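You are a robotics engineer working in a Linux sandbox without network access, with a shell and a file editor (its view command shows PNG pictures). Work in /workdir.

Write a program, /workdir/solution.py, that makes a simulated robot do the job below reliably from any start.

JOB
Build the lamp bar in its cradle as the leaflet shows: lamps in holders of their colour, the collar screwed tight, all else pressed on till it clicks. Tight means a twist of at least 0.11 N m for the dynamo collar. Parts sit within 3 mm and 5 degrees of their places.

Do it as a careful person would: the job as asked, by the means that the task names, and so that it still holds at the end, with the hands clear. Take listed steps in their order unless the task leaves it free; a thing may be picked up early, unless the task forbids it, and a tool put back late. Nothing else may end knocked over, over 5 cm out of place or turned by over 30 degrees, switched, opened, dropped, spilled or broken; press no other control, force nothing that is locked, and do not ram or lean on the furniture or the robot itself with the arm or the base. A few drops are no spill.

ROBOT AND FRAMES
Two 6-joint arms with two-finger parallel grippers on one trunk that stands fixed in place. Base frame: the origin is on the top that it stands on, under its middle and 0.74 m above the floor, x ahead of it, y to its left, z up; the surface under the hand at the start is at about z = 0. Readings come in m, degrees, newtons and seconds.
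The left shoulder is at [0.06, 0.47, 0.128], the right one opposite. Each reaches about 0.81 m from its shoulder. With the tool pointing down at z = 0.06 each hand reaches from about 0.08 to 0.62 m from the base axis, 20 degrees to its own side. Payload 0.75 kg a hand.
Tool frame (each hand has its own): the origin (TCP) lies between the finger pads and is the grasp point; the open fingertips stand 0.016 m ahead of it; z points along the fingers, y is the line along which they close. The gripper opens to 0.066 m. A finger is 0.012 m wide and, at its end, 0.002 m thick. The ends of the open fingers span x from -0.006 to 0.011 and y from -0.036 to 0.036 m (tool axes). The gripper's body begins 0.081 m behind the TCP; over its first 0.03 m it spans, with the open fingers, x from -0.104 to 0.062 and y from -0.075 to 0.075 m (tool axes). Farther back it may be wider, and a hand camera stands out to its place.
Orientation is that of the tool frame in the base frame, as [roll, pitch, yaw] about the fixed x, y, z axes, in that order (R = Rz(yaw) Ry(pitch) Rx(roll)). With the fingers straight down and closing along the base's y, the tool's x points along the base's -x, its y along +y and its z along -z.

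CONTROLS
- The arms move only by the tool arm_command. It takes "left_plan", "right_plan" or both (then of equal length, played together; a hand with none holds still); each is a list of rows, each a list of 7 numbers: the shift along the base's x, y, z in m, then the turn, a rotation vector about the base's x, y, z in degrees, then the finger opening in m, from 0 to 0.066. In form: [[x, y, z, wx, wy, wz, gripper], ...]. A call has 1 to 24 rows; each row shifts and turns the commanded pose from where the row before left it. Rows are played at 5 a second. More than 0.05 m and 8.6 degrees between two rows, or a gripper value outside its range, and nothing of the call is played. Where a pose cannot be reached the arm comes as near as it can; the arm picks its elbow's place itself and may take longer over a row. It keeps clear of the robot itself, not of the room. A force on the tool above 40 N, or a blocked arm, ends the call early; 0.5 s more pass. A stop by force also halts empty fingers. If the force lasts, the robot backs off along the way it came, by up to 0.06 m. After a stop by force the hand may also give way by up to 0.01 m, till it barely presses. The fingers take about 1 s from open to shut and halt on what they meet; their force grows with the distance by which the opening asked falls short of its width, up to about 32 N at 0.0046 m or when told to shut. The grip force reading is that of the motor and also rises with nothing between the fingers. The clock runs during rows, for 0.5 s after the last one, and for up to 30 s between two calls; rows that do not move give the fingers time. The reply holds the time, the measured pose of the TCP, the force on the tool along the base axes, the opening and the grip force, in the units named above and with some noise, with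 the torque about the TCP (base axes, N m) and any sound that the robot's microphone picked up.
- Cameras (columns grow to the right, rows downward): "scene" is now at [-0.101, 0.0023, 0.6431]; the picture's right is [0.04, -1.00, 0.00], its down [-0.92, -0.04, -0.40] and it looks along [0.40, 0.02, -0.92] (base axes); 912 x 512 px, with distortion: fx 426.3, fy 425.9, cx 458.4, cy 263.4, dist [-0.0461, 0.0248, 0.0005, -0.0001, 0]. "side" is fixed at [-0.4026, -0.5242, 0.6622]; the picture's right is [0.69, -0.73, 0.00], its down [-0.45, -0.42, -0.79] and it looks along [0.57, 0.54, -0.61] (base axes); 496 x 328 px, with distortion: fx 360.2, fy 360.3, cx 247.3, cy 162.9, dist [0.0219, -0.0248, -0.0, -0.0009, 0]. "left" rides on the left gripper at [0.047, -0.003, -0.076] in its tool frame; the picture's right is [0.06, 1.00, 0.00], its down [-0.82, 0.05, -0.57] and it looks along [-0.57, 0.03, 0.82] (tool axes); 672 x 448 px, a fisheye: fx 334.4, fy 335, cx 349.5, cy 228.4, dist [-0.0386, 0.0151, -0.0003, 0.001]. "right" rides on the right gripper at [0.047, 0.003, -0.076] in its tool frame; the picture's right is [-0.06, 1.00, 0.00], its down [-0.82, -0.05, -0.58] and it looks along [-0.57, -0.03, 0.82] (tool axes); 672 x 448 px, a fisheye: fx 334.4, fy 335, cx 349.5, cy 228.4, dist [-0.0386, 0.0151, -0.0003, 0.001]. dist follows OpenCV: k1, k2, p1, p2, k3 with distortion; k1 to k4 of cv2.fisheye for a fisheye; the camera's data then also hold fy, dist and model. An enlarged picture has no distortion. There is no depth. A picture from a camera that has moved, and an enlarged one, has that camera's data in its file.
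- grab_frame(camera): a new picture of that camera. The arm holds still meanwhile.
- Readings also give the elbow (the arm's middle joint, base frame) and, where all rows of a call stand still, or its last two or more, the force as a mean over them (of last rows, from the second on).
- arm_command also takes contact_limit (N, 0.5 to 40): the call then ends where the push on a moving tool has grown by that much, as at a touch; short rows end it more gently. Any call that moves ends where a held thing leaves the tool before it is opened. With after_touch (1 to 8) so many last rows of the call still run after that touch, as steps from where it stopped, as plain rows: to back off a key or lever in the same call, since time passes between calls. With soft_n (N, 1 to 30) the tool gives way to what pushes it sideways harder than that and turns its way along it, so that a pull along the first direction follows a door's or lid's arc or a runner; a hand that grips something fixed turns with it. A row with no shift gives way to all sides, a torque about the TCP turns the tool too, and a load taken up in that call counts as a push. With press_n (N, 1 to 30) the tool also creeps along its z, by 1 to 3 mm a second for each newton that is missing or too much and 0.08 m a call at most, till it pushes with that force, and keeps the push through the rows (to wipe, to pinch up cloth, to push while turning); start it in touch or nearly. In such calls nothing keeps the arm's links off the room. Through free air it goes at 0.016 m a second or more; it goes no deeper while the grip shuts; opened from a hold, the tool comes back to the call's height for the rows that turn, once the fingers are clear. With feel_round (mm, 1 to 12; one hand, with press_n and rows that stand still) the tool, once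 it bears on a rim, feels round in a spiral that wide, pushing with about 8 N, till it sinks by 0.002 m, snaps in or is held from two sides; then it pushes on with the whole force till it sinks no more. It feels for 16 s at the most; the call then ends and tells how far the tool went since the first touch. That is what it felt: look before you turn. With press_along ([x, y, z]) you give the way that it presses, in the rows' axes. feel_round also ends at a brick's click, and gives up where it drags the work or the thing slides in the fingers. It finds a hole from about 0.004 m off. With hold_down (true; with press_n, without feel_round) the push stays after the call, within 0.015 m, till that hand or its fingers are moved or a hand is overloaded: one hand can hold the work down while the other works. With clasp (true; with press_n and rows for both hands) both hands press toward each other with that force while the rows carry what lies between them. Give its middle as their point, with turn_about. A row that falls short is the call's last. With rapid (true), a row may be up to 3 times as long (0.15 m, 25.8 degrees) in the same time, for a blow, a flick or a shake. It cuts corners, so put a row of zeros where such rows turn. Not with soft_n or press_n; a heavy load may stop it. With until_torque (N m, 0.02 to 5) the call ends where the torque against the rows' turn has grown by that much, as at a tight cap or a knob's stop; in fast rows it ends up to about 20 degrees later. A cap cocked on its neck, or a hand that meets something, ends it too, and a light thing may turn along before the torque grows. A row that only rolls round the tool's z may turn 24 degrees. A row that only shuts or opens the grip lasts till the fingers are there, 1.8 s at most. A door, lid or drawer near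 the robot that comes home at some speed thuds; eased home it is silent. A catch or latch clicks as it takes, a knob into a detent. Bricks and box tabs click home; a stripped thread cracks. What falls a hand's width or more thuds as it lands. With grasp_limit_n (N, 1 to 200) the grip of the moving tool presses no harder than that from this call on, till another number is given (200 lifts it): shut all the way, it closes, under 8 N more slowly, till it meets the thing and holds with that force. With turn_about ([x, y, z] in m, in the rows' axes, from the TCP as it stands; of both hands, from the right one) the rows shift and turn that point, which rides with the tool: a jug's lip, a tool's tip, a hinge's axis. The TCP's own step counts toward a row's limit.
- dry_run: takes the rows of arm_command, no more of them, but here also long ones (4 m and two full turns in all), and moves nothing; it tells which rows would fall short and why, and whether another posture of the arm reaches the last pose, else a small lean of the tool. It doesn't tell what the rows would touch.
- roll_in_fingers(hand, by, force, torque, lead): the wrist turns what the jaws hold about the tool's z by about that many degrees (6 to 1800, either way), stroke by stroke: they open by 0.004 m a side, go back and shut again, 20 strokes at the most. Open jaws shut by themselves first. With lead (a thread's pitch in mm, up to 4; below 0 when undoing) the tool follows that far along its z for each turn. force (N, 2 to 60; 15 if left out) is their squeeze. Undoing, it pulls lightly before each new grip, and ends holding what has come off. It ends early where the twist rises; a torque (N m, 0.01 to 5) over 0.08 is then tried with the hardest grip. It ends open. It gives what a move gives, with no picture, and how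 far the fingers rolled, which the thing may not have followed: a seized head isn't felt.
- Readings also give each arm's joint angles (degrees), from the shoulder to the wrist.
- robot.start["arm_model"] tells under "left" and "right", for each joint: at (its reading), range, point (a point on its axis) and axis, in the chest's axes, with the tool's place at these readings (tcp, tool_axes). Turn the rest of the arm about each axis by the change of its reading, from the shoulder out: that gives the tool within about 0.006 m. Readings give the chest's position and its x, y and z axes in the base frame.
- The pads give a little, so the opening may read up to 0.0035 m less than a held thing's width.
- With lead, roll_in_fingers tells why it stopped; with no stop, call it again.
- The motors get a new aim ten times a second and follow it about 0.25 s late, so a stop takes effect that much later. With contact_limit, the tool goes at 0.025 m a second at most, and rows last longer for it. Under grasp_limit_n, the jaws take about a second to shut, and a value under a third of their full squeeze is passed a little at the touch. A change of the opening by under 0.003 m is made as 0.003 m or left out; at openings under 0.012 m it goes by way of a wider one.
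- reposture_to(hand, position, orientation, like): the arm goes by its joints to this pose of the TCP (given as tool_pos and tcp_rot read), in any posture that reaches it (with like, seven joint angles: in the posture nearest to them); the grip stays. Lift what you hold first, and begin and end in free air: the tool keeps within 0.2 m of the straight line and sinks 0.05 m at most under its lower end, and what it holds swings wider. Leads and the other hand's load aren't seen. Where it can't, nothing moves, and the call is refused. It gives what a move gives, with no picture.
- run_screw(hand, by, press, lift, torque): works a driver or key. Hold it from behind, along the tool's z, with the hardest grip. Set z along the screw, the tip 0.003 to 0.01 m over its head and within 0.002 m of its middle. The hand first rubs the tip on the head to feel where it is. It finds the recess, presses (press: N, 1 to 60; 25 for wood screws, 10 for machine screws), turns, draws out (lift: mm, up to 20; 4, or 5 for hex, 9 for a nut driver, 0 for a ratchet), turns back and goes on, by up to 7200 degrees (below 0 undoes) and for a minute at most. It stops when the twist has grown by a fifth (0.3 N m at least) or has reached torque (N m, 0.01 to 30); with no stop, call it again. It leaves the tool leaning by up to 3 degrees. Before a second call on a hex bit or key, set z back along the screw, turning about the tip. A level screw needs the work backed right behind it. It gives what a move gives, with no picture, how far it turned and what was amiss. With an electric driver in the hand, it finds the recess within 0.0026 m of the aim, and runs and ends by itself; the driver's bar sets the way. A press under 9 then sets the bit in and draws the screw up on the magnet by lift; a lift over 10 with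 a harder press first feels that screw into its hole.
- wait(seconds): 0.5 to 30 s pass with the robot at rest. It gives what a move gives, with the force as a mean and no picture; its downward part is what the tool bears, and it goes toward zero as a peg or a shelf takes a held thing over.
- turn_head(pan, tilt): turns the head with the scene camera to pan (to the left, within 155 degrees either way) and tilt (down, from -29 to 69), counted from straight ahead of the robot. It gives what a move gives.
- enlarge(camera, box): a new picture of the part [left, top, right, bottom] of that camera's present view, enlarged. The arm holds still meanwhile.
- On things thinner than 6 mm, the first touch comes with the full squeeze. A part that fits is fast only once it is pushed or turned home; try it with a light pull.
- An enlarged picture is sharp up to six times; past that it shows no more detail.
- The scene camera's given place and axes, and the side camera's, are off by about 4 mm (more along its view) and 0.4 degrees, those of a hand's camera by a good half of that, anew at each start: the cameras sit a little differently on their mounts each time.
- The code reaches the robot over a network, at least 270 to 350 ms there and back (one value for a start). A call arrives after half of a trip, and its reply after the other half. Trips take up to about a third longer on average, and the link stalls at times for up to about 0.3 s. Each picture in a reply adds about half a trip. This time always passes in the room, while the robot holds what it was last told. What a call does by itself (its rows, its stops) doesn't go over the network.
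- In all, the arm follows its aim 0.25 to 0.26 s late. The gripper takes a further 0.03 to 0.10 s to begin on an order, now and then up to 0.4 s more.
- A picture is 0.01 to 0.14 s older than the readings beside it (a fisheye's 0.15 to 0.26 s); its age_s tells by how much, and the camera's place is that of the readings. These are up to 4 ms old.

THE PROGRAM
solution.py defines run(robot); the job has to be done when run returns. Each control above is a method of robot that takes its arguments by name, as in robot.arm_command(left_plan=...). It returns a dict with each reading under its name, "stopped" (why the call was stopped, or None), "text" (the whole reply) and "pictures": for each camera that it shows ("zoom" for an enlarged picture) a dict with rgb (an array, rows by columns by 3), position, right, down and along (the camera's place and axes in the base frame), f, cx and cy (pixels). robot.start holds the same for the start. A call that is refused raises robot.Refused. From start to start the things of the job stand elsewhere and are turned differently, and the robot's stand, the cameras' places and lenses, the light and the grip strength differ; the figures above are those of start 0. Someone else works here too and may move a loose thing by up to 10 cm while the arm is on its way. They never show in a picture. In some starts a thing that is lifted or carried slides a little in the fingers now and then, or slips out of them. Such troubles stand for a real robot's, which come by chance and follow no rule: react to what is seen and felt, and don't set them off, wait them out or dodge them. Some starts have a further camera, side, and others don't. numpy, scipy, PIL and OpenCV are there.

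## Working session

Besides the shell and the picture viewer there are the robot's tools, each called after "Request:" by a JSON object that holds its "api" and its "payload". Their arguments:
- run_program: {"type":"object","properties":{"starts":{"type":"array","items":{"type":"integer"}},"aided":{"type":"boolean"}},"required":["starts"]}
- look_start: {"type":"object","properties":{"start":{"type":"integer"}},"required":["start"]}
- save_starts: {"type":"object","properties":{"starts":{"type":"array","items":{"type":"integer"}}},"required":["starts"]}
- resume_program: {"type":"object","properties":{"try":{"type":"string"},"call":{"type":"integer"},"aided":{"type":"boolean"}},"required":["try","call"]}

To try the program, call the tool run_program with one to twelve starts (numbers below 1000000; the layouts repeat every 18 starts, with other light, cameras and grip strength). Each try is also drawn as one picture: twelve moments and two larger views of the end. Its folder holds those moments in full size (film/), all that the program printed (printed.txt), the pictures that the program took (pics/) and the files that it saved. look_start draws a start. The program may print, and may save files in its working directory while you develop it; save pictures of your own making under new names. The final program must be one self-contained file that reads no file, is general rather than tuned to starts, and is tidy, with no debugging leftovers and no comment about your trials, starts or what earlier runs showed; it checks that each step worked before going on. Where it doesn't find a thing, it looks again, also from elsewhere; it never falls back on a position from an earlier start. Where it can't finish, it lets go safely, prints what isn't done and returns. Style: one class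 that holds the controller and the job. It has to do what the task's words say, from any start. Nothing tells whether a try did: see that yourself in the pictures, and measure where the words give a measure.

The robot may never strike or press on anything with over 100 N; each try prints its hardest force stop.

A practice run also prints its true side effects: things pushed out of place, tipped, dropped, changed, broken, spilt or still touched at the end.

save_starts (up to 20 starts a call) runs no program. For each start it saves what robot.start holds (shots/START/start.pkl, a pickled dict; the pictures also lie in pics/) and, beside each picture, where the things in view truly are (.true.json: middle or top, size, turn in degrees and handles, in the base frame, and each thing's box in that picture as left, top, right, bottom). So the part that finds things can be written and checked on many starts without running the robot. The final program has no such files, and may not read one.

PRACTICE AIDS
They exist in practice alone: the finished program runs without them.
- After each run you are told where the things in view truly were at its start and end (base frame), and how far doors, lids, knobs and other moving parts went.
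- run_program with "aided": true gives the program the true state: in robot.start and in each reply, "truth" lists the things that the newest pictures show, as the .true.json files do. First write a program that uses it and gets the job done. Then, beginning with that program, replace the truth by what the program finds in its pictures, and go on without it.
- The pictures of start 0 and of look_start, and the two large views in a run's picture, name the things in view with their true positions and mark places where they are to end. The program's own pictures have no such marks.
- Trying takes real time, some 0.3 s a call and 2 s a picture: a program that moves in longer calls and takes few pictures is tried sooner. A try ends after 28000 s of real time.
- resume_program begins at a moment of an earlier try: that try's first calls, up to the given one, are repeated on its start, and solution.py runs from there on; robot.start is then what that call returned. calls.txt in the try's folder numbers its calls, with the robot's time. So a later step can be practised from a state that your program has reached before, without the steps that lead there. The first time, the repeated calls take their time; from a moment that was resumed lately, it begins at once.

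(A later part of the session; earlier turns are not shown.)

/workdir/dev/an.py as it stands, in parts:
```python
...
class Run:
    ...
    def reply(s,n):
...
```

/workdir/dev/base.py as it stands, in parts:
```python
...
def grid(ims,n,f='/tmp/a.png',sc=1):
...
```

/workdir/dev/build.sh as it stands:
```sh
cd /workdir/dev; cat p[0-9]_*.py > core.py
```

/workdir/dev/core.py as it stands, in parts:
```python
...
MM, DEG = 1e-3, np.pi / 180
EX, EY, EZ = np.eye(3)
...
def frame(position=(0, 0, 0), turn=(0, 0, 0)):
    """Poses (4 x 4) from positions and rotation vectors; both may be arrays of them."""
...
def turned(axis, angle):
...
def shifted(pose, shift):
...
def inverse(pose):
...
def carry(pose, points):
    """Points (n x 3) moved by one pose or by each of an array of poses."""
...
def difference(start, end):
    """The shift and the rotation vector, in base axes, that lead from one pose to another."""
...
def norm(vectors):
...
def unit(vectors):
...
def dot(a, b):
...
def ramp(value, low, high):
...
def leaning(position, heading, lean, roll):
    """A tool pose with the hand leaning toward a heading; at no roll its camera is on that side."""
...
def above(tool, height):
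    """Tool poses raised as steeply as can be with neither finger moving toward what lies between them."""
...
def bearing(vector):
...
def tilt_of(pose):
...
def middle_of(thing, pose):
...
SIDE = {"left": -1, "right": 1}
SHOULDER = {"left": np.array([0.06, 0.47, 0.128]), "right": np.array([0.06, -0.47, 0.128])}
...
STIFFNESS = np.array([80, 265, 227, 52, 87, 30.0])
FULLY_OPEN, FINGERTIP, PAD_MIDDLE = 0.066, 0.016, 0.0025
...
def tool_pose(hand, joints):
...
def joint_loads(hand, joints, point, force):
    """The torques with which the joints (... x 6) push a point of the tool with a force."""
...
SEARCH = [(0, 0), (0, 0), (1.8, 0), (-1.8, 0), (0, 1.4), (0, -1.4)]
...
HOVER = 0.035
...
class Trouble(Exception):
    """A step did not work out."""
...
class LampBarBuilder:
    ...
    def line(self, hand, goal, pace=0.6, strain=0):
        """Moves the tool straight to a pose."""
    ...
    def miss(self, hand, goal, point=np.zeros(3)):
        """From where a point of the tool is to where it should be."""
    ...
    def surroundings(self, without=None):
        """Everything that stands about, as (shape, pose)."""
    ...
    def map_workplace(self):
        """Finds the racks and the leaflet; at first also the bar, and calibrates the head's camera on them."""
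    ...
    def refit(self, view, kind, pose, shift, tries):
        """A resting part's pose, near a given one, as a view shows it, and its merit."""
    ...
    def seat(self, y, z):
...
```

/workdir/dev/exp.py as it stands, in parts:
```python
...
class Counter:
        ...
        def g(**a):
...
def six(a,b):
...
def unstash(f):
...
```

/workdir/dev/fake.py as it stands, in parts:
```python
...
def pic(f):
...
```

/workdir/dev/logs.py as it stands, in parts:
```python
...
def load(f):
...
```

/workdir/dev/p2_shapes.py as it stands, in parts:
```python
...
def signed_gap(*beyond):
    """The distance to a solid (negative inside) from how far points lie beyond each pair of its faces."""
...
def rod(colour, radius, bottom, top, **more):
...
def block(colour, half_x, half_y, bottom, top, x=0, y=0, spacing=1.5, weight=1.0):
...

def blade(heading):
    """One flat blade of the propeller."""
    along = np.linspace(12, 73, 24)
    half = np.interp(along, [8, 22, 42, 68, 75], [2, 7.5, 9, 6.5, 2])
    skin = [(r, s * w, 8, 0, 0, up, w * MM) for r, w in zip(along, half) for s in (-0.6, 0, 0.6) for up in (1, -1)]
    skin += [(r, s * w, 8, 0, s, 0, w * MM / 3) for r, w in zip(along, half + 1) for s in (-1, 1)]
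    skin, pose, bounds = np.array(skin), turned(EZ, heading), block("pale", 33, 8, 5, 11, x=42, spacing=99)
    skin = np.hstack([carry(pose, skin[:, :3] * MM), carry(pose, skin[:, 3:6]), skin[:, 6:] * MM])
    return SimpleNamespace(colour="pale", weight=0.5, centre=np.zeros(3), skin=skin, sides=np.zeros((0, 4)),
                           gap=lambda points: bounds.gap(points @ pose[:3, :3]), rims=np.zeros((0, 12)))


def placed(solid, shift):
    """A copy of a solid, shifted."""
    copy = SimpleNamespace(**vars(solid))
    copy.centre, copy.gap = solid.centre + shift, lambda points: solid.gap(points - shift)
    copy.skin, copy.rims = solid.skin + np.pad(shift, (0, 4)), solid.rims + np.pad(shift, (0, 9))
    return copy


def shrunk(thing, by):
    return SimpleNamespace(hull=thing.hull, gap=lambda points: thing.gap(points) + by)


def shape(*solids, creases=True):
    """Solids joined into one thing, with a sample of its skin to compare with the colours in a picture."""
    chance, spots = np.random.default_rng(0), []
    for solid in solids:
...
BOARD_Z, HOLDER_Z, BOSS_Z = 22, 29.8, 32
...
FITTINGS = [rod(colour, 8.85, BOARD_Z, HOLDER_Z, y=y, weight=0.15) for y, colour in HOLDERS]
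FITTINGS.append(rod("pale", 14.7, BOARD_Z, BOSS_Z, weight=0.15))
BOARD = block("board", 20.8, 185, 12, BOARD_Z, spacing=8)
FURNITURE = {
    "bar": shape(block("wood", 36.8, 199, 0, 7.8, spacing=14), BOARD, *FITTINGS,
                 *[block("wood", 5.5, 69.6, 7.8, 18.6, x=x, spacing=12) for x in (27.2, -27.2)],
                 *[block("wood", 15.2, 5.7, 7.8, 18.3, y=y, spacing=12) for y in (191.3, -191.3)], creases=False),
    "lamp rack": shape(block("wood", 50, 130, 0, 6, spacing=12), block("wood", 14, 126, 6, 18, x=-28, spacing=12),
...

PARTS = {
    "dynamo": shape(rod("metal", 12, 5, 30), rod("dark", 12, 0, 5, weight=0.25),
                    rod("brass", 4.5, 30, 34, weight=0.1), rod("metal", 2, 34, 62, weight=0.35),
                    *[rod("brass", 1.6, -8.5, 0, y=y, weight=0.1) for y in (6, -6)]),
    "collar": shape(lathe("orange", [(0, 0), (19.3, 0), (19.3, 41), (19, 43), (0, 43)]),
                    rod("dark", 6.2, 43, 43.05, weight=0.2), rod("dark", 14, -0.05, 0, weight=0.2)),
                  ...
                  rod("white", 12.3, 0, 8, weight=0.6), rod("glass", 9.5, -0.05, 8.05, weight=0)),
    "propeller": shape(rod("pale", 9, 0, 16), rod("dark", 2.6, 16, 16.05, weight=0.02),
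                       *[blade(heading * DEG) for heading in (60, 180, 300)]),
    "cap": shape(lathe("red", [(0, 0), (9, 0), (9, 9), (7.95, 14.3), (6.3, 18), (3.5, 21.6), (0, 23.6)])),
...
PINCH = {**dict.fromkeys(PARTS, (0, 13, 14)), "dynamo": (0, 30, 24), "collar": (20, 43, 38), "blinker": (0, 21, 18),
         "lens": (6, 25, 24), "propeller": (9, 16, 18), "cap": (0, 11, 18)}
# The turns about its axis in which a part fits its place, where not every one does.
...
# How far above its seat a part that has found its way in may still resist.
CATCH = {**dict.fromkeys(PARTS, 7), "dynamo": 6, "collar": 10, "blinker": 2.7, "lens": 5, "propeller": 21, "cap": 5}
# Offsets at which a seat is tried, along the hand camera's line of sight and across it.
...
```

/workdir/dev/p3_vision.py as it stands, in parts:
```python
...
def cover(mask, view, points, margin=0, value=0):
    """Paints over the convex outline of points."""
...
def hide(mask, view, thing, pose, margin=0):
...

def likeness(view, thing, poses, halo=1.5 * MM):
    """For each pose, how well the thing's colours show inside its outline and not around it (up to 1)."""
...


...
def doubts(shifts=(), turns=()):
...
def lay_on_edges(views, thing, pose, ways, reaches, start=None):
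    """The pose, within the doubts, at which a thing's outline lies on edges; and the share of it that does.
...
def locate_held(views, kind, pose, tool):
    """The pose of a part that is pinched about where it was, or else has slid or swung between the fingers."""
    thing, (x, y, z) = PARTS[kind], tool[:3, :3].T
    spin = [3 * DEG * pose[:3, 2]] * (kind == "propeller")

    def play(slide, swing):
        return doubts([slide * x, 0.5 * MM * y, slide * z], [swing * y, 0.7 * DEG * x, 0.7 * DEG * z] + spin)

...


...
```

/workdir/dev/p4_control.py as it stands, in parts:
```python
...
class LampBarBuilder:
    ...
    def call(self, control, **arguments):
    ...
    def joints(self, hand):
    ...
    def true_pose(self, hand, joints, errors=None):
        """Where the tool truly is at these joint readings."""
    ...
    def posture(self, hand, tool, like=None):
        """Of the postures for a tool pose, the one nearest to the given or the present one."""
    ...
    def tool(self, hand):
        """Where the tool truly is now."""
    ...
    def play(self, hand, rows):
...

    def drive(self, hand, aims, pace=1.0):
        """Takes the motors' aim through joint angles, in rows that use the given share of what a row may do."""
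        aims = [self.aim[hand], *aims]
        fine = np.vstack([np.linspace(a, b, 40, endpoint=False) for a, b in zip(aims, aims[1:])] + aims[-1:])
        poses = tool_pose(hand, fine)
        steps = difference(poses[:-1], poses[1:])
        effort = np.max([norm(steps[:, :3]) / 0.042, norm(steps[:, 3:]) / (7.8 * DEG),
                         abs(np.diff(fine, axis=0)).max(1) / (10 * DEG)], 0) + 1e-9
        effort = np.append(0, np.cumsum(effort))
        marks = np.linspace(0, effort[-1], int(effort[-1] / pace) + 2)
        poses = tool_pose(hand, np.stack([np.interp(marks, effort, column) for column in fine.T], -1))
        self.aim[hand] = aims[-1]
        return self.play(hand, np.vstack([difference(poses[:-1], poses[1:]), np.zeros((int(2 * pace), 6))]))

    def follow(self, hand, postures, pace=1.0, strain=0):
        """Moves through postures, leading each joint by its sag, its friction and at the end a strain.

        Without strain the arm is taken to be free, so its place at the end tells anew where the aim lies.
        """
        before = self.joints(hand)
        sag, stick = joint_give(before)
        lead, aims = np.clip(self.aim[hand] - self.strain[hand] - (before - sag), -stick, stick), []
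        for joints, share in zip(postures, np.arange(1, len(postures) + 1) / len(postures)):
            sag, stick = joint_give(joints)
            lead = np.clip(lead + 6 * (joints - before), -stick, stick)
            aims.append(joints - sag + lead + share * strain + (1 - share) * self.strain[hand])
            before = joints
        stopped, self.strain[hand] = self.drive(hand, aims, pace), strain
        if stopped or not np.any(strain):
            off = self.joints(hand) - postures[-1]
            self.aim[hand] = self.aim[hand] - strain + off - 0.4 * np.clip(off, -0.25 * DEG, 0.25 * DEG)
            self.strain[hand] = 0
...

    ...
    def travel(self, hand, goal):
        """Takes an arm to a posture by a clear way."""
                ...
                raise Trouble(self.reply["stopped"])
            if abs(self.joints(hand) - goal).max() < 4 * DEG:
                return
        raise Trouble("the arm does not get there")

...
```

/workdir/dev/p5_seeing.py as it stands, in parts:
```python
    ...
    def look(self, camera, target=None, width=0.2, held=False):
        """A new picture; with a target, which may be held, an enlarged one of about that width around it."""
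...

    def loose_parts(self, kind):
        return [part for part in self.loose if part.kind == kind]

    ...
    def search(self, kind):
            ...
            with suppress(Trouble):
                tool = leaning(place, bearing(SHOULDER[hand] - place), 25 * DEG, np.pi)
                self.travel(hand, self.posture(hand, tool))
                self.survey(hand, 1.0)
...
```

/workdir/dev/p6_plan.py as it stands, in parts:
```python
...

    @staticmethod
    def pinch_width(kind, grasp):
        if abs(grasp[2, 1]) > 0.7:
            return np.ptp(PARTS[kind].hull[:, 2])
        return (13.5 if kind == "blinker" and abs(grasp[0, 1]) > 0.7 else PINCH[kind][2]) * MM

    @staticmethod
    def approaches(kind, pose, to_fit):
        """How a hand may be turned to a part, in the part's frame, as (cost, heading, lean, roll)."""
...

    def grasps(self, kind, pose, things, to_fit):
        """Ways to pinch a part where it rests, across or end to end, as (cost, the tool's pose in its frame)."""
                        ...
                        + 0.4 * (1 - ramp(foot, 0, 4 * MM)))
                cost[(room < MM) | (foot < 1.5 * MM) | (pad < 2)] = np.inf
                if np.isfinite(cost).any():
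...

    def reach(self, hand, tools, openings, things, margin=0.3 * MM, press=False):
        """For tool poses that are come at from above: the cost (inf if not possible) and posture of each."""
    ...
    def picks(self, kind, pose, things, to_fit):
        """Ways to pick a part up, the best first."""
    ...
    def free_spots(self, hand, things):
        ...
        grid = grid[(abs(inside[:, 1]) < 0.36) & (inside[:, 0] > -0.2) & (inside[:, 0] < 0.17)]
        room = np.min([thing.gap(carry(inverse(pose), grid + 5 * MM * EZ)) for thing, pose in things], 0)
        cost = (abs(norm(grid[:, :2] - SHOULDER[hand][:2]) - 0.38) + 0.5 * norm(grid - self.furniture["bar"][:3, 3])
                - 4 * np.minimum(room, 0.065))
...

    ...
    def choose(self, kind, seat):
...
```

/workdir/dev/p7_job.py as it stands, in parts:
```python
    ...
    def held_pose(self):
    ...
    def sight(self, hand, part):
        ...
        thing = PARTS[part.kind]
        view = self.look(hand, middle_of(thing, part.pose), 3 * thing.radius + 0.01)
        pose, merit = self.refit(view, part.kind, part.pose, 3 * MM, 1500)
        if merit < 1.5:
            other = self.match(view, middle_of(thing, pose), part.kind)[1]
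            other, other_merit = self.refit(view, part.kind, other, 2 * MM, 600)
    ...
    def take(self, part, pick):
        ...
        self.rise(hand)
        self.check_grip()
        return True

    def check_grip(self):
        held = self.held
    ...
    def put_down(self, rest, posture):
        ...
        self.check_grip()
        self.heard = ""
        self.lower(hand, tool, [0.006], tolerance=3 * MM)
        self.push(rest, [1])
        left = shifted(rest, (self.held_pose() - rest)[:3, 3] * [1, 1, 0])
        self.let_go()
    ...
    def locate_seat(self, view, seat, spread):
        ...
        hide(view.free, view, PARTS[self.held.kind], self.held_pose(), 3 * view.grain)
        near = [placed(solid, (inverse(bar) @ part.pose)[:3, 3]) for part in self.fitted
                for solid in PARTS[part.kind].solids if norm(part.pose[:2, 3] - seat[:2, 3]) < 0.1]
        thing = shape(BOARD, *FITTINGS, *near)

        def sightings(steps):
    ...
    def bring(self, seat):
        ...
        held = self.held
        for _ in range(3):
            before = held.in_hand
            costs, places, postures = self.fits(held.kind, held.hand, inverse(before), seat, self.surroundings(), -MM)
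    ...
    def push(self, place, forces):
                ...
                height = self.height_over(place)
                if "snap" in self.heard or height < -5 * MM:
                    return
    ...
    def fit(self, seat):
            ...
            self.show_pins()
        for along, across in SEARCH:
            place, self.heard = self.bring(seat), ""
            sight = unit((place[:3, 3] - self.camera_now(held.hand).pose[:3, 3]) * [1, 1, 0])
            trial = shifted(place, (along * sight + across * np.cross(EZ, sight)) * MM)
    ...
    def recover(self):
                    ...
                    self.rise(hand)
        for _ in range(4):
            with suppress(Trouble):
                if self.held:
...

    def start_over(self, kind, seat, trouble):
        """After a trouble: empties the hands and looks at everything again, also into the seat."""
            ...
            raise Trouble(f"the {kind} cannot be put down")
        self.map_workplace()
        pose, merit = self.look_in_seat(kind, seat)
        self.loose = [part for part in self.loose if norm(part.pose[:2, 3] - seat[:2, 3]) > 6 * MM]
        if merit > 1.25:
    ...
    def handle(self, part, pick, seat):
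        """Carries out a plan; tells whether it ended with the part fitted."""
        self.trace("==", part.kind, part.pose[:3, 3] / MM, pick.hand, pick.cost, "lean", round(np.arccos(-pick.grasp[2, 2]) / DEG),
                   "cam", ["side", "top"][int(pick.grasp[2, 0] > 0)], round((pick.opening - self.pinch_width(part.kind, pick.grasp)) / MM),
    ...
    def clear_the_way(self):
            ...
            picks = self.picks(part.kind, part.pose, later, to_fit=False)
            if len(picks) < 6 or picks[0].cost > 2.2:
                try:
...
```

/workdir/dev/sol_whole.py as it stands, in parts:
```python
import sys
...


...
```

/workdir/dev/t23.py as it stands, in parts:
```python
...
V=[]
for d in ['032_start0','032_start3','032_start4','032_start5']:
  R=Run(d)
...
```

```bash
cd /workdir; cp dev/sol_whole.py solution.py; cd dev; python - <<'E'
def sub(f,a,b,n=1):
    s=open(f).read(); assert s.count(a)>=1,(f,a); open(f,'w').write(s.replace(a,b) if n==0 else s.replace(a,b,n))
def cut(f,a,b,new):
    s=open(f).read(); i=s.index(a); j=s.index(b,i); open(f,'w').write(s[:i]+new+s[j:])
open('ed.py','w').write('''def sub(f,a,b,n=1):
    s=open(f).read(); assert s.count(a)>=1,(f,a); open(f,'w').write(s.replace(a,b) if n==0 else s.replace(a,b,n))
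def cut(f,a,b,new):
    s=open(f).read(); i=s.index(a); j=s.index(b,i); open(f,'w').write(s[:i]+new+s[j:])
''')
cut('p2_shapes.py','def blade(heading):','def placed(','''def blade(heading):
    """One twisted blade of the propeller, spanned between its high edge and its low edge."""
    stations = np.array([8, 25.1, 50.2, 68.2, 75.3]) * MM
    edges = np.array([[[3.6, 9.6, 12, 10.75, 6.5], [12, 13.3, 11.9, 10.3, 9.45]],
                      [[-3.6, -9.1, -9.1, -5, 0.5], [4.8, 3.4, 4.75, 6.2, 7.85]]]) * MM
    axes = turned(EZ, heading)[:3, :3]

    def chord(radius):
        radius = np.clip(radius, stations[0], stations[-1])
        return [np.stack([radius, *[np.interp(radius, stations, row) for row in edge]], -1) @ axes.T for edge in edges]

    def gap(points):
        high, low = chord(points @ axes[:, 0])
        share = np.clip(dot(points - low, high - low) / dot(high - low, high - low), 0, 1)
        return norm(points - low - share[..., None] * (high - low)) - 0.4 * MM

    high, low = chord(np.linspace(11.5, 74.5, 28) * MM)
    across, area = unit(high - low), norm(high - low)[:, None] * MM / 2
    face = np.cross(axes[:, 0], across)
    skin = [np.hstack([low + share * (high - low), side * face, area]) for share in (0.2, 0.5, 0.8) for side in (1, -1)]
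    skin += [np.hstack([high, across, area / 3]), np.hstack([low, -across, area / 3])]
    rims = [np.hstack([edge, unit(np.gradient(edge, axis=0)), face, -face]) for edge in (high, low)]
    return SimpleNamespace(colour="pale", weight=0.5, centre=np.zeros(3), skin=np.vstack(skin), sides=np.zeros((0, 4)),
                           gap=gap, rims=np.vstack(rims))


''')
sub('p2_shapes.py','"propeller": (9, 16, 18)','"propeller": (4, 16, 18)')
sub('p2_shapes.py','"lens": 5, "propeller": 21','"lens": 5, "propeller": 24')
sub('p2_shapes.py','BOARD = block("board", 20.8, 185, 12, BOARD_Z, spacing=8)','''BOARD = block("board", 20.8, 185, 12, BOARD_Z, spacing=8)
# The board is loose in its cradle. It lies level, or else with a long side or an end caught on the rim.
BOARD_POSES = [np.eye(4)] + [frame(edge - side * back, side * angle * DEG * axis) @ frame(-edge) for side in (1, -1)
                             for edge, back, axis, angle in [(np.array([side * 20.8, 0, 7.8]) * MM, 3 * MM * EX, EY, 15),
                                                             (np.array([0, side * 185, 7.8]) * MM, MM * EY, -EX, 1.7)]]''')
sub('p3_vision.py','''    spin = [3 * DEG * pose[:3, 2]] * (kind == "propeller")
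''','''    twist = (4 if kind == "propeller" else 0.7) * DEG
''')
sub('p3_vision.py','[swing * y, 0.7 * DEG * x, 0.7 * DEG * z] + spin)','[swing * y, twist * x, twist * z])')
cut('p4_control.py','    def drive(self','    def follow(self','''    def drive(self, hand, aims, pace=1.0):
        """Takes the motors' aim through joint angles; rows cannot lead through a straight wrist, so that is skipped."""
        aims = [self.aim[hand], *aims]
        fine = np.vstack([np.linspace(a, b, 40, endpoint=False) for a, b in zip(aims, aims[1:])] + aims[-1:])
        self.aim[hand] = aims[-1]
        bent = np.union1d(np.flatnonzero(abs(fine[:, 4]) > 7 * DEG), [0, len(fine) - 1])
        start = 0
        for before, after in zip(bent, bent[1:]):
            if fine[before, 4] * fine[after, 4] < 0:
                pose, like = tool_pose(hand, fine[after]), np.insert(fine[after] / DEG, 2, 0)
                angles = Rotation.from_matrix(pose[:3, :3]).as_euler("xyz", degrees=True)
                if self.glide(hand, fine[start:before + 1], pace) or self.call(
                        "reposture_to", hand=hand, position=pose[:3, 3].tolist(), orientation=angles.tolist(),
                        like=like.tolist())["stopped"]:
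                    return self.reply["stopped"]
                start = after
        return self.glide(hand, fine[start:], pace)

    def glide(self, hand, path, pace):
        """Plays a dense path of joint angles in rows that use the given share of what a row may do."""
        path = np.vstack([path[0], path])
        poses = tool_pose(hand, path)
        steps = difference(poses[:-1], poses[1:])
        effort = np.max([norm(steps[:, :3]) / 0.042, norm(steps[:, 3:]) / (7.8 * DEG),
                         abs(np.diff(path, axis=0)).max(1) / (10 * DEG)], 0) + 1e-9
        effort = np.append(0, np.cumsum(effort))
        marks = np.linspace(0, effort[-1], int(effort[-1] / pace) + 2)
        poses = tool_pose(hand, np.stack([np.interp(marks, effort, column) for column in path.T], -1))
        return self.play(hand, np.vstack([difference(poses[:-1], poses[1:]), np.zeros((int(2 * pace), 6))]))

''')
sub('p4_control.py','''        for _ in range(3):
            path = self.route''','''        for _ in range(4):
            path = self.route''')
sub('p4_control.py','''            if abs(self.joints(hand) - goal).max() < 4 * DEG:
                return
''','''            off = difference(self.true_pose(hand, goal), self.tool(hand))
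            if norm(off[:3]) < 0.015 and norm(off[3:]) < 4 * DEG and abs(self.joints(hand) - goal).max() < 25 * DEG:
                return
''')
sub('p5_seeing.py','''                tool = leaning(place, bearing(SHOULDER[hand] - place), 25 * DEG, np.pi)
                self.travel(hand, self.posture(hand, tool))''','''                tool = leaning(place, bearing(SHOULDER[hand] - place), -12 * DEG, 0)
                self.travel(hand, self.posture(hand, tool, self.PARKED))''')
sub('p5_seeing.py','''    def loose_parts(self, kind):''','''    def built_up(self, parts):
        """The board with parts on it as one thing, in the bar's frame."""
        return shape(BOARD, *FITTINGS, *[placed(solid, (inverse(self.furniture["bar"]) @ part.pose)[:3, 3])
                                         for part in parts for solid in PARTS[part.kind].solids])

    def board_displaced(self):
        """The board's pose if it is caught on the cradle's rim, or None if it lies as it should."""
        bar, thing = self.furniture["bar"], self.built_up(self.fitted)
        views = [self.look("scene", self.seat(y, 30)[:3, 3], 0.26) for y in (100, -100)]
        for view in views:
            view.slack = np.zeros(3)
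            if self.held:
                hide(view.free, view, PARTS[self.held.kind], self.held_pose(), 3 * view.grain)
        ways = doubts([0.4 * MM * EX, 0.6 * MM * EY], [DEG * bar[:3, 1], 0.1 * DEG * EZ])
        shares = [lay_on_edges(views, thing, bar @ pose, ways, (4, 3, 2, 2))[1] for pose in BOARD_POSES]
        self.trace("board", np.array(shares) * 100)
        return bar @ BOARD_POSES[np.argmax(shares)] if max(shares) > 1.15 * shares[0] + 0.02 else None

    def loose_parts(self, kind):''')
sub('p7_job.py','''        near = [placed(solid, (inverse(bar) @ part.pose)[:3, 3]) for part in self.fitted
                for solid in PARTS[part.kind].solids if norm(part.pose[:2, 3] - seat[:2, 3]) < 0.1]
        thing = shape(BOARD, *FITTINGS, *near)
''','''        thing = self.built_up([part for part in self.fitted if norm(part.pose[:2, 3] - seat[:2, 3]) < 0.1])
''')
E
sh build.sh; ls ../runs/032_start0/pics | tail -22; cat ../runs/032_start0/pics/$(ls ../runs/032_start0/pics | grep json | tail -5 | head -1); sed -n 1,40p fake.py
```

```text
762_right.json
762_right.png
785_zoom.json
785_zoom.png
789_scene.json
789_scene.png
790_zoom.json
790_zoom.png
791_zoom.json
791_zoom.png
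792_zoom.json
792_zoom.png
793_zoom.json
793_zoom.png
794_zoom.json
794_zoom.png
795_scene.json
795_scene.png
796_scene.json
796_scene.png
797_scene.json
797_scene.png
{"position": [-0.0964, 0.0002, 0.6469], "right": [0.002, -1.0, 0.0], "down": [-0.8917, -0.0018, -0.4526], "along": [0.4526, 0.0009, -0.8917], "f": 1940.3, "cx": 230.1, "cy": 414.9, "age_s": 0.047}from core import *
import core, glob, json, pickle, time
from base import grid
def pic(f):
    d=json.load(open(f[:-4]+'.json')); d['rgb']=cv2.imread(f)[...,::-1].copy(); return d
def draw(v,thing,pose,im=None,col=(255,0,255),r=12):
    im=v.rgb.copy() if im is None else im
    P,_,_=outline(thing,(inverse(pose)@v.pose)[:3,3])
    for u in pixels(v,carry(pose,P)): cv2.circle(im,tuple(int(a*16) for a in np.clip(u,-9,2000)),r,col,-1,cv2.LINE_AA,4)
    return im
def truth(s):
    out={}
    for f in glob.glob(f'/workdir/shots/{s}/pics/*.true.json'):
        for t in json.load(open(f))['things']: out[tuple(t['centre'])]=t
    return list(out.values())
class Fake:
    def __init__(s,n):
        s.start=pickle.load(open(f'/workdir/shots/{n}/start.pkl','rb')); d=glob.glob(f'/workdir/runs/00[78]_start{n}')[0]
        s.wide=pic(d+'/pics/003_scene.png'); s.tiles=[pic(f) for f in sorted(glob.glob(d+'/pics/*zoom.png'))]; s.n=0
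        q=LampBarBuilder.PARKED
        for h in SIDE:
            T=tool_pose(h,q); s.start[h+'_joint angles']=list(np.insert(q/DEG,2,0)); 
        s.park={}
        for h in SIDE:
            T=tool_pose(h,q); s.park.update({h+'_joint angles':list(np.insert(q/DEG,2,0)),h+'_tool_pos':T[:3,3],h+'_tcp_rot':Rotation.from_matrix(T[:3,:3]).as_euler('xyz',degrees=True),h+'_gripper_width':0.066})
    def grab_frame(s,camera): return dict(s.park,text='',pictures={camera:s.wide})
    def enlarge(s,camera,box):
        s.n+=1; w=s.wide; K=np.array([[w['f'],0,w['cx']],[0,w['fy'],w['cy']],[0,0,1]])
        c=cv2.undistortPoints(np.float64(box).reshape(2,1,2),K,np.array(w['dist']))[:,0]; f=912/(c[1,0]-c[0,0]); m=c.mean(0)
        x,y=np.meshgrid((np.arange(912)-456)/f+m[0],(np.arange(514)-257)/f+m[1]); v=make_view(w)
        acc=lookup(np.float32(w['rgb']),project(v,np.stack([x,y,x*0+1],-1)))*1e-4; ws=x*0+1e-4
        for t in s.tiles:
            u=np.stack([x*t['f']+t['cx'],y*t['f']+t['cy']],-1); H,W=t['rgb'].shape[:2]
            k=np.clip(np.minimum(np.minimum(u[...,0],W-1-u[...,0]),np.minimum(u[...,1],H-1-u[...,1]))/30,0,1)
            if k.max()>0:
                im=np.float32(t['rgb']); z=cv2.GaussianBlur(im,(0,0),0.4*t['f']/f) if t['f']/f>1.3 else im
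                z=lookup(z,u); ref=lookup(np.float32(w['rgb']),project(v,np.stack([x,y,x*0+1],-1)))
                acc+=z*k[...,None]*(ref[k>0].mean()/z[k>0].mean()); ws+=k
        p=dict(s.tiles[0],rgb=np.uint8(np.clip(acc/ws[...,None]+.5,0,255)),f=f,cx=456-m[0]*f,cy=257-m[1]*f)
        return dict(s.park,text='',pictures={'zoom':p})
```

```bash
cd /workdir/dev; cat > t24.py <<'E'
from an import *
from fake import pic
import sys
class F:
    Refused=KeyError
    def enlarge(s,camera,box): return dict(text='',pictures={'zoom':s.p.pop(0)})
for d in ['032_start0','032_start3','032_start4','032_start5']:
    R=Run(d); Z=sorted(glob.glob(R.d+'/pics/*_zoom.png')); E=[n for n,e in R.L.items() if e[1]=='enlarge']; assert len(Z)==len(E),(len(Z),len(E))
    for n in [n for n in R.L if R.L[n][1]=='grab_frame' and R.L[n][2]['camera']=='scene' and all(n+k in E for k in (1,2,3,4)) and 205<R.L[n+1][2]['box'][2]-R.L[n+1][2]['box'][0]+15 and R.L[n+1][2]['box'][1]-R.L[n+3][2]['box'][1]>40][:4]:
        cks=[pickle.load(open(f,'rb')) for f in sorted(glob.glob(R.d+'/s*.ck'))]; st=([c for c in cks if c[0]<=n] or cks[:1])[-1][1]
        b=LampBarBuilder.__new__(LampBarBuilder); b.__dict__.update(st); b.reply=R.reply(n); b.robot=F(); b.robot.p=[pic(Z[E.index(n+k)]) for k in (1,2)]
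        t=time.time(); p=b.board_displaced(); print(d,n,len(b.fitted),None if p is None else six(b.furniture['bar'],p),'%.1fs'%(time.time()-t))
E
OMP_NUM_THREADS=1 timeout 500 python t24.py
```

```text
  7 board [64.1 26.1 22.6 21.8 26.7]
032_start0 4 0 None 0.7s
  1029 board [45.3 15.5 23.3 19.8 22.8]
032_start0 413 9 None 2.4s
  1205 board [35.  13.8 21.2 17.1 16.1]
032_start0 514 12 None 3.4s
  1621 board [10.8 35.4 12.4 13.  14.6]
032_start0 739 16 [-4.31    0.0047  5.6492  0.0162 15.      0.    ] 6.3s
  7 board [67.8 27.4 21.4 17.5 21.9]
032_start5 4 0 None 0.6s
  268 board [52.7 19.3 22.8 20.  22.4]
032_start5 120 1 None 0.9s
  268 board [51.3 19.  24.6 21.1 23.1]
032_start5 128 1 None 1.0s
  268 board [52.9 19.7 22.  21.3 22.7]
032_start5 135 1 None 1.0s
```

```bash
cd /workdir/dev; python - <<'E'
from ed import *
cut('p2_shapes.py','''    def gap(points):
        high, low = chord''','    high, low = chord(np.linspace','''    def gap(points):
        high, low = chord(points @ axes[:, 0])
        flat = (high - low) * [1, 1, 0]
        off = points - low - np.clip(dot(points - low, flat) / dot(flat, flat), 0, 1)[..., None] * (high - low)
        return signed_gap(norm(off[..., :2]) - 0.4 * MM, np.maximum(off[..., 2] - 0.4 * MM, -points[..., 2]))

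''')
sub('p2_shapes.py','''spanned between its high edge and its low edge."""''','''spanned between its high and its low edge; beneath it counts as solid."""''')
sub('p2_shapes.py','"propeller": (4, 16, 18)','"propeller": (2, 16, 18)')
sub('p2_shapes.py','''PARTS = {
''','''BLADES = [blade(heading * DEG) for heading in (60, 180, 300)]
PARTS = {
''')
sub('p2_shapes.py','''rod("dark", 2.6, 16, 16.05, weight=0.02),
                       *[blade(heading * DEG) for heading in (60, 180, 300)]),''','''rod("dark", 2.6, 16, 16.05, weight=0.02), *BLADES),''')
sub('p6_plan.py','''                cost[(room < MM) | (foot''','''                if kind == "propeller":
                    cost += self.blade_cost(tools)
                cost[(room < MM) | (foot''')
sub('p6_plan.py','''    def grasps(self, kind''','''    @staticmethod
    def blade_cost(tools):
        """What it costs that the fingertips, open or shut, come near the propeller's blades or brush them."""
        tips = carry(tools, np.array(list(product(np.linspace(-4, 9, 6), (-18, -14, -10, 10, 14, 18), [16]))) * MM)
        room, raised = (np.min([blade.gap(tips + lift * EZ) for blade in BLADES], (0, 2)) for lift in (0, 1.5 * MM))
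        return np.where(raised > 0, 2 * (1 - ramp(room, 0, 2 * MM)), np.inf)

    def grasps(self, kind''')
sub('p7_job.py','''        pose, merit = self.refit(view, part.kind, part.pose, 3 * MM, 1500)
''','''        for other in self.fitted:
            hide(view.free, view, PARTS[other.kind], other.pose, view.grain, before=part.pose[2, 3])
        pose, merit = self.refit(view, part.kind, part.pose, 3 * MM, 1500)
''')
E
grep -n "def hide" -A4 p3_vision.py; grep -n "hide(" p*.py | cut -c1-160
```

```text
81:def hide(mask, view, thing, pose, margin=0):
82-    for solid in thing.solids:
83-        cover(mask, view, carry(pose, np.vstack([solid.skin[::3, :3], solid.rims[:, :3]])), margin)
84-
85-
p3_vision.py:81:def hide(mask, view, thing, pose, margin=0):
p5_seeing.py:57:            hide(view.free, view, thing, pose)
p5_seeing.py:156:            hide(view.free, view, PARTS[part.kind], part.pose, 2)
p5_seeing.py:269:            hide(open_, view, thing, pose, 2.5 * view.grain)
p5_seeing.py:330:                hide(view.free, view, PARTS[self.held.kind], self.held_pose(), 3 * view.grain)
p7_job.py:37:            hide(view.free, view, PARTS[other.kind], other.pose, view.grain, before=part.pose[2, 3])
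p7_job.py:132:        hide(view.free, view, PARTS[self.held.kind], self.held_pose(), 3 * view.grain)
```

```bash
cd /workdir/dev; python - <<'E'
from ed import *
cut('p3_vision.py','def hide(','def likeness','''def hide(mask, view, thing, pose, margin=0, within=np.inf):
    """Paints over a thing, or over as much of it as is within a distance from the camera."""
    for solid in thing.solids:
        points = carry(pose, np.vstack([solid.skin[::3, :3], solid.rims[:, :3]]))
        cover(mask, view, points[norm(points - view.pose[:3, 3]) < within], margin)


''')
sub('p7_job.py','''        view = self.look(hand, middle_of(thing, part.pose), 3 * thing.radius + 0.01)
        for other in self.fitted:
            hide(view.free, view, PARTS[other.kind], other.pose, view.grain, before=part.pose[2, 3])
''','''        spot = middle_of(thing, part.pose)
        view = self.look(hand, spot, 3 * thing.radius + 0.01)
        for other, pose in self.surroundings(without=part):
            hide(view.free, view, other, pose, within=norm(spot - view.pose[:3, 3]) - thing.radius)
''')
sub('p7_job.py','''                if "snap" in self.heard or height < -5 * MM:''','''                if self.heard.count("snap") > self.heard.count("pop") or height < -5 * MM:''')
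sub('p7_job.py','''        for along, across in SEARCH:
            place, self.heard = self.bring(seat), ""
''','''        self.heard = ""
        for along, across in SEARCH:
            place = self.bring(seat)
''')
sub('p7_job.py','''            self.check_grip()
        raise Trouble(f"the {held.kind} does not go''','''            self.check_grip()
            if self.board_displaced() is not None:
                raise Trouble("the board has come up in its cradle")
        raise Trouble(f"the {held.kind} does not go''')
sub('p7_job.py','''    def start_over(self''','''    def settle_board(self):
        """If the board is caught on the cradle's rim, rubs on its raised side with shut fingers till it drops back."""
        for force in 6, 9, 12, 15:
            board = self.board_displaced()
            if board is None:
                return
            spots = carry(board, np.array(list(product((-12, 12), (48, 58, -30), [BOARD_Z]))) * MM)
            tools = np.array([leaning(spot, heading * DEG, lean * DEG, 0) @ frame(-FINGERTIP * EZ - PAD_MIDDLE * EX)
                              for spot in spots[spots[:, 2] > spots[:, 2].mean() - 2 * MM]
                              for heading, lean in product(range(0, 360, 30), (0, 25))])
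            plans = {hand: self.reach(hand, above(tools, 5 * MM), [0], self.surroundings(), press=True) for hand in SIDE}
            hand = min(SIDE, key=lambda name: plans[name][0].min())
            best = plans[hand][0].argmin()
            self.opening[hand] = 0
            self.travel(hand, self.posture(hand, above(tools[best], HOVER), plans[hand][1][best]))
            self.lower(hand, tools[best], [0.004], tolerance=2 * MM)
            lowward = unit(board[:3, 2] * [1, 1, 0])
            for drag in 0, 1, -0.5, 1:
                strain = joint_loads(hand, self.joints(hand), FINGERTIP * EZ, force * (drag * lowward - EZ)) / STIFFNESS
                self.line(hand, shifted(tools[best], (3 * drag * lowward - 2 * EZ) * MM), pace=0.15, strain=strain)
                self.trace("rub", force, drag, self.miss(hand, tools[best]) / MM, self.reply[hand + "_force"])
            self.recover()
        raise Trouble("the board does not go back into its cradle")

    def start_over(self''')
sub('p7_job.py','''        self.map_workplace()
        pose, merit = self.look_in_seat''','''        self.map_workplace()
        self.settle_board()
        pose, merit = self.look_in_seat''')
sub('p7_job.py','''            if len(picks) < 6 or picks[0].cost > 2.2:''','''            overhung = part.kind == "cap" and norm(part.pose[:2, 3] - bar[:2, 3]) < PARTS["propeller"].radius + 0.03
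            if overhung or len(picks) < 6 or picks[0].cost > 2.2:''')
sub('p7_job.py','round(np.arccos(-pick.grasp[2, 2]) / DEG)','round(np.arccos(np.clip(-pick.grasp[2, 2], -1, 1)) / DEG)')
sub('p6_plan.py','''        room = np.min([thing.gap(carry(inverse(pose), grid + 5 * MM * EZ)) for thing, pose in things], 0)
''','''        grid = grid[norm(grid - self.furniture["bar"][:3, 3]) > PARTS["propeller"].radius + 0.03]
        room = np.min([thing.gap(carry(inverse(pose), grid + 5 * MM * EZ)) for thing, pose in things], 0)
''')
E
sh build.sh; cat t8.py | head -40; cat > t25.py <<'E'
from an import *
# propeller: in-hand fit with blades vs truth tilt; grasp choice
for d in ['032_start0','032_start3','032_start4','032_start5']:
    R=Run(d); H=list(R.views('hold')); H2=list(R.views('hold2'))
    for (f,v,n,a),(f2,_,_,_) in list(zip(H,H2)):
        if a[0]!='propeller': continue
        b,close,a=unstash(f); _,far,_=unstash(f2); tool=R.tool(n,close.camera); t=time.time()
        p=locate_held([close,far],'propeller',a[2],tool); T=[t for t in R.L[n][3]['truth'] if t['name']=='propeller'][0]
        print(d,n,'tilt new %.1f old %.1f true %d'%(tilt_of(p)/DEG,tilt_of(a[1])/DEG,T['tilt']),'hub',(middle_of(PARTS['propeller'],p)*1000).round(1),'old',(middle_of(PARTS['propeller'],a[1])*1000).round(1),'yaw %.1f true %.0f'%(bearing(p[:3,0])/DEG%120,(T['yaw']+90)%120),'%.0fs'%(time.time()-t))
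    n,st,_=pickle.load(open(R.d+'/s15.ck','rb')); b=LampBarBuilder.__new__(LampBarBuilder); b.__dict__.update(st)
    part,pick=b.choose('propeller',b.seat(0,68.5)); g=pick.grasp
    print('  plan',pick.hand,round(pick.cost,2),'lean %.0f'%(np.arccos(np.clip(-g[2,2],-1,1))/DEG),'tip',(g@[.0025,0,.016,1])[:3]*1000,'y',g[:3,1],'x',g[:3,0],pick.opening,pick.rest is not None)
E
OMP_NUM_THREADS=1 timeout 550 python t25.py
```

```text
from fake import *
import sys
np.set_printoptions(precision=1,suppress=True,linewidth=170)
def builder(n):
    F=Fake(n); b=LampBarBuilder(F); b.furniture,b.leaflet,L=pickle.load(open(f'lay{n}.pkl','rb')); b.wide['scene']=make_view(F.wide)
    b.loose=[Part(p.kind,p.pose,p.merit) for p in L if p.merit>1.05]; return b
if __name__=='__main__':
  for n in map(int,sys.argv[1:]):
    b=builder(n); t=time.time(); out=[]
    def handle(part,pick,seat):
        ex=round((pick.opening-b.pinch_width(part.kind,pick.grasp))/MM)
        out.append('%s%s%s%s%s%.1f'%(part.kind[:3],pick.hand[0].upper(),'m' if pick.rest is not None else 'st'[int(pick.grasp[2,0]>0.1)],'E'*int(abs(pick.grasp[2,1])>.7),{16:'',9:"'",5:'"'}[ex],pick.cost)); b.loose.remove(part)
        if pick.rest is not None: b.loose.append(Part(part.kind,pick.rest)); return False
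        b.fitted.append(Part(part.kind,seat)); return True
    b.handle=handle; b.clear_the_way(); out.append('|')
    for k,y,z in sum(STEPS,[]):
        try:
            for i in range(4):
                if handle(*b.choose(k,b.seat(y,z)),b.seat(y,z)): break
            else: out.append('LOOP')
        except Trouble as e: out.append('FAIL '+k); print([p.pose[:3,2:].T*1000 for p in b.loose_parts(k)])
    print(n,'%ds'%(time.time()-t),' '.join(out),flush=True)
032_start0 642 tilt new 9.5 old 1.0 true 10 hub [172.4  36.5 120.9] old [172.5  36.1 121.6] yaw 3.4 true 3 3s
032_start0 653 tilt new 8.3 old 3.9 true 8 hub [174.7  33.  117.8] old [175.2  32.8 118. ] yaw 3.4 true 3 3s
032_start0 676 tilt new 17.0 old 15.5 true 18 hub [176.1  34.2 114.8] old [175.9  33.9 115.6] yaw 3.9 true 5 3s
032_start0 680 tilt new 3.1 old 2.6 true 3 hub [174.1  30.5 114.4] old [173.9  30.7 114.6] yaw 9.0 true 9 3s
032_start0 705 tilt new 14.5 old 12.8 true 15 hub [170.2  32.5 119.6] old [170.4  32.6 119.4] yaw 7.5 true 9 3s
032_start0 709 tilt new 1.6 old 6.6 true 2 hub [173.5  30.8 117.9] old [169.8  33.3 113.3] yaw 6.9 true 7 3s
032_start0 713 tilt new 4.7 old 3.0 true 4 hub [175.8  30.1 121.9] old [175.3  30.6 121. ] yaw 5.8 true 6 3s
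  plan right 2.12 lean 45 tip [-0.   -3.54 14.46] y [-1.  0.  0.] x [-0.   -0.71  0.71] 0.034 False
032_start3 577 tilt new 9.2 old 8.6 true 10 hub [267.4  35.8 112.9] old [267.7  35.7 112.8] yaw 119.4 true 119 3s
032_start3 581 tilt new 1.9 old 1.8 true 2 hub [262.1  34.  122.3] old [263.8  34.7 119.9] yaw 3.4 true 3 3s
032_start3 585 tilt new 2.5 old 0.8 true 3 hub [267.1  37.  119.9] old [267.7  37.2 119.3] yaw 2.2 true 2 3s
  plan right 2.61 lean 45 tip [-3.06  1.77 14.46] y [0.5  0.87 0.  ] x [-0.61  0.35  0.71] 0.034 False
032_start4 681 tilt new 6.9 old 2.1 true 7 hub [165.1  36.8 117.4] old [166.8  37.1 114.8] yaw 2.1 true 1 3s
  plan right 2.15 lean 45 tip [-3.06  1.77 14.46] y [0.5  0.87 0.  ] x [-0.61  0.35  0.71] 0.034 False
032_start5 618 tilt new 3.6 old 2.7 true 3 hub [270.1  31.4 116.8] old [271.5  31.6 115. ] yaw 118.2 true 118 3s
032_start5 630 tilt new 1.4 old 1.3 true 2 hub [273.1  30.3 122.6] old [272.7  30.3 123.3] yaw 118.3 true 118 3s
  plan right 2.64 lean 45 tip [-0.   -3.54 14.46] y [-1.  0.  0.] x [-0.   -0.71  0.71] 0.034 False
```

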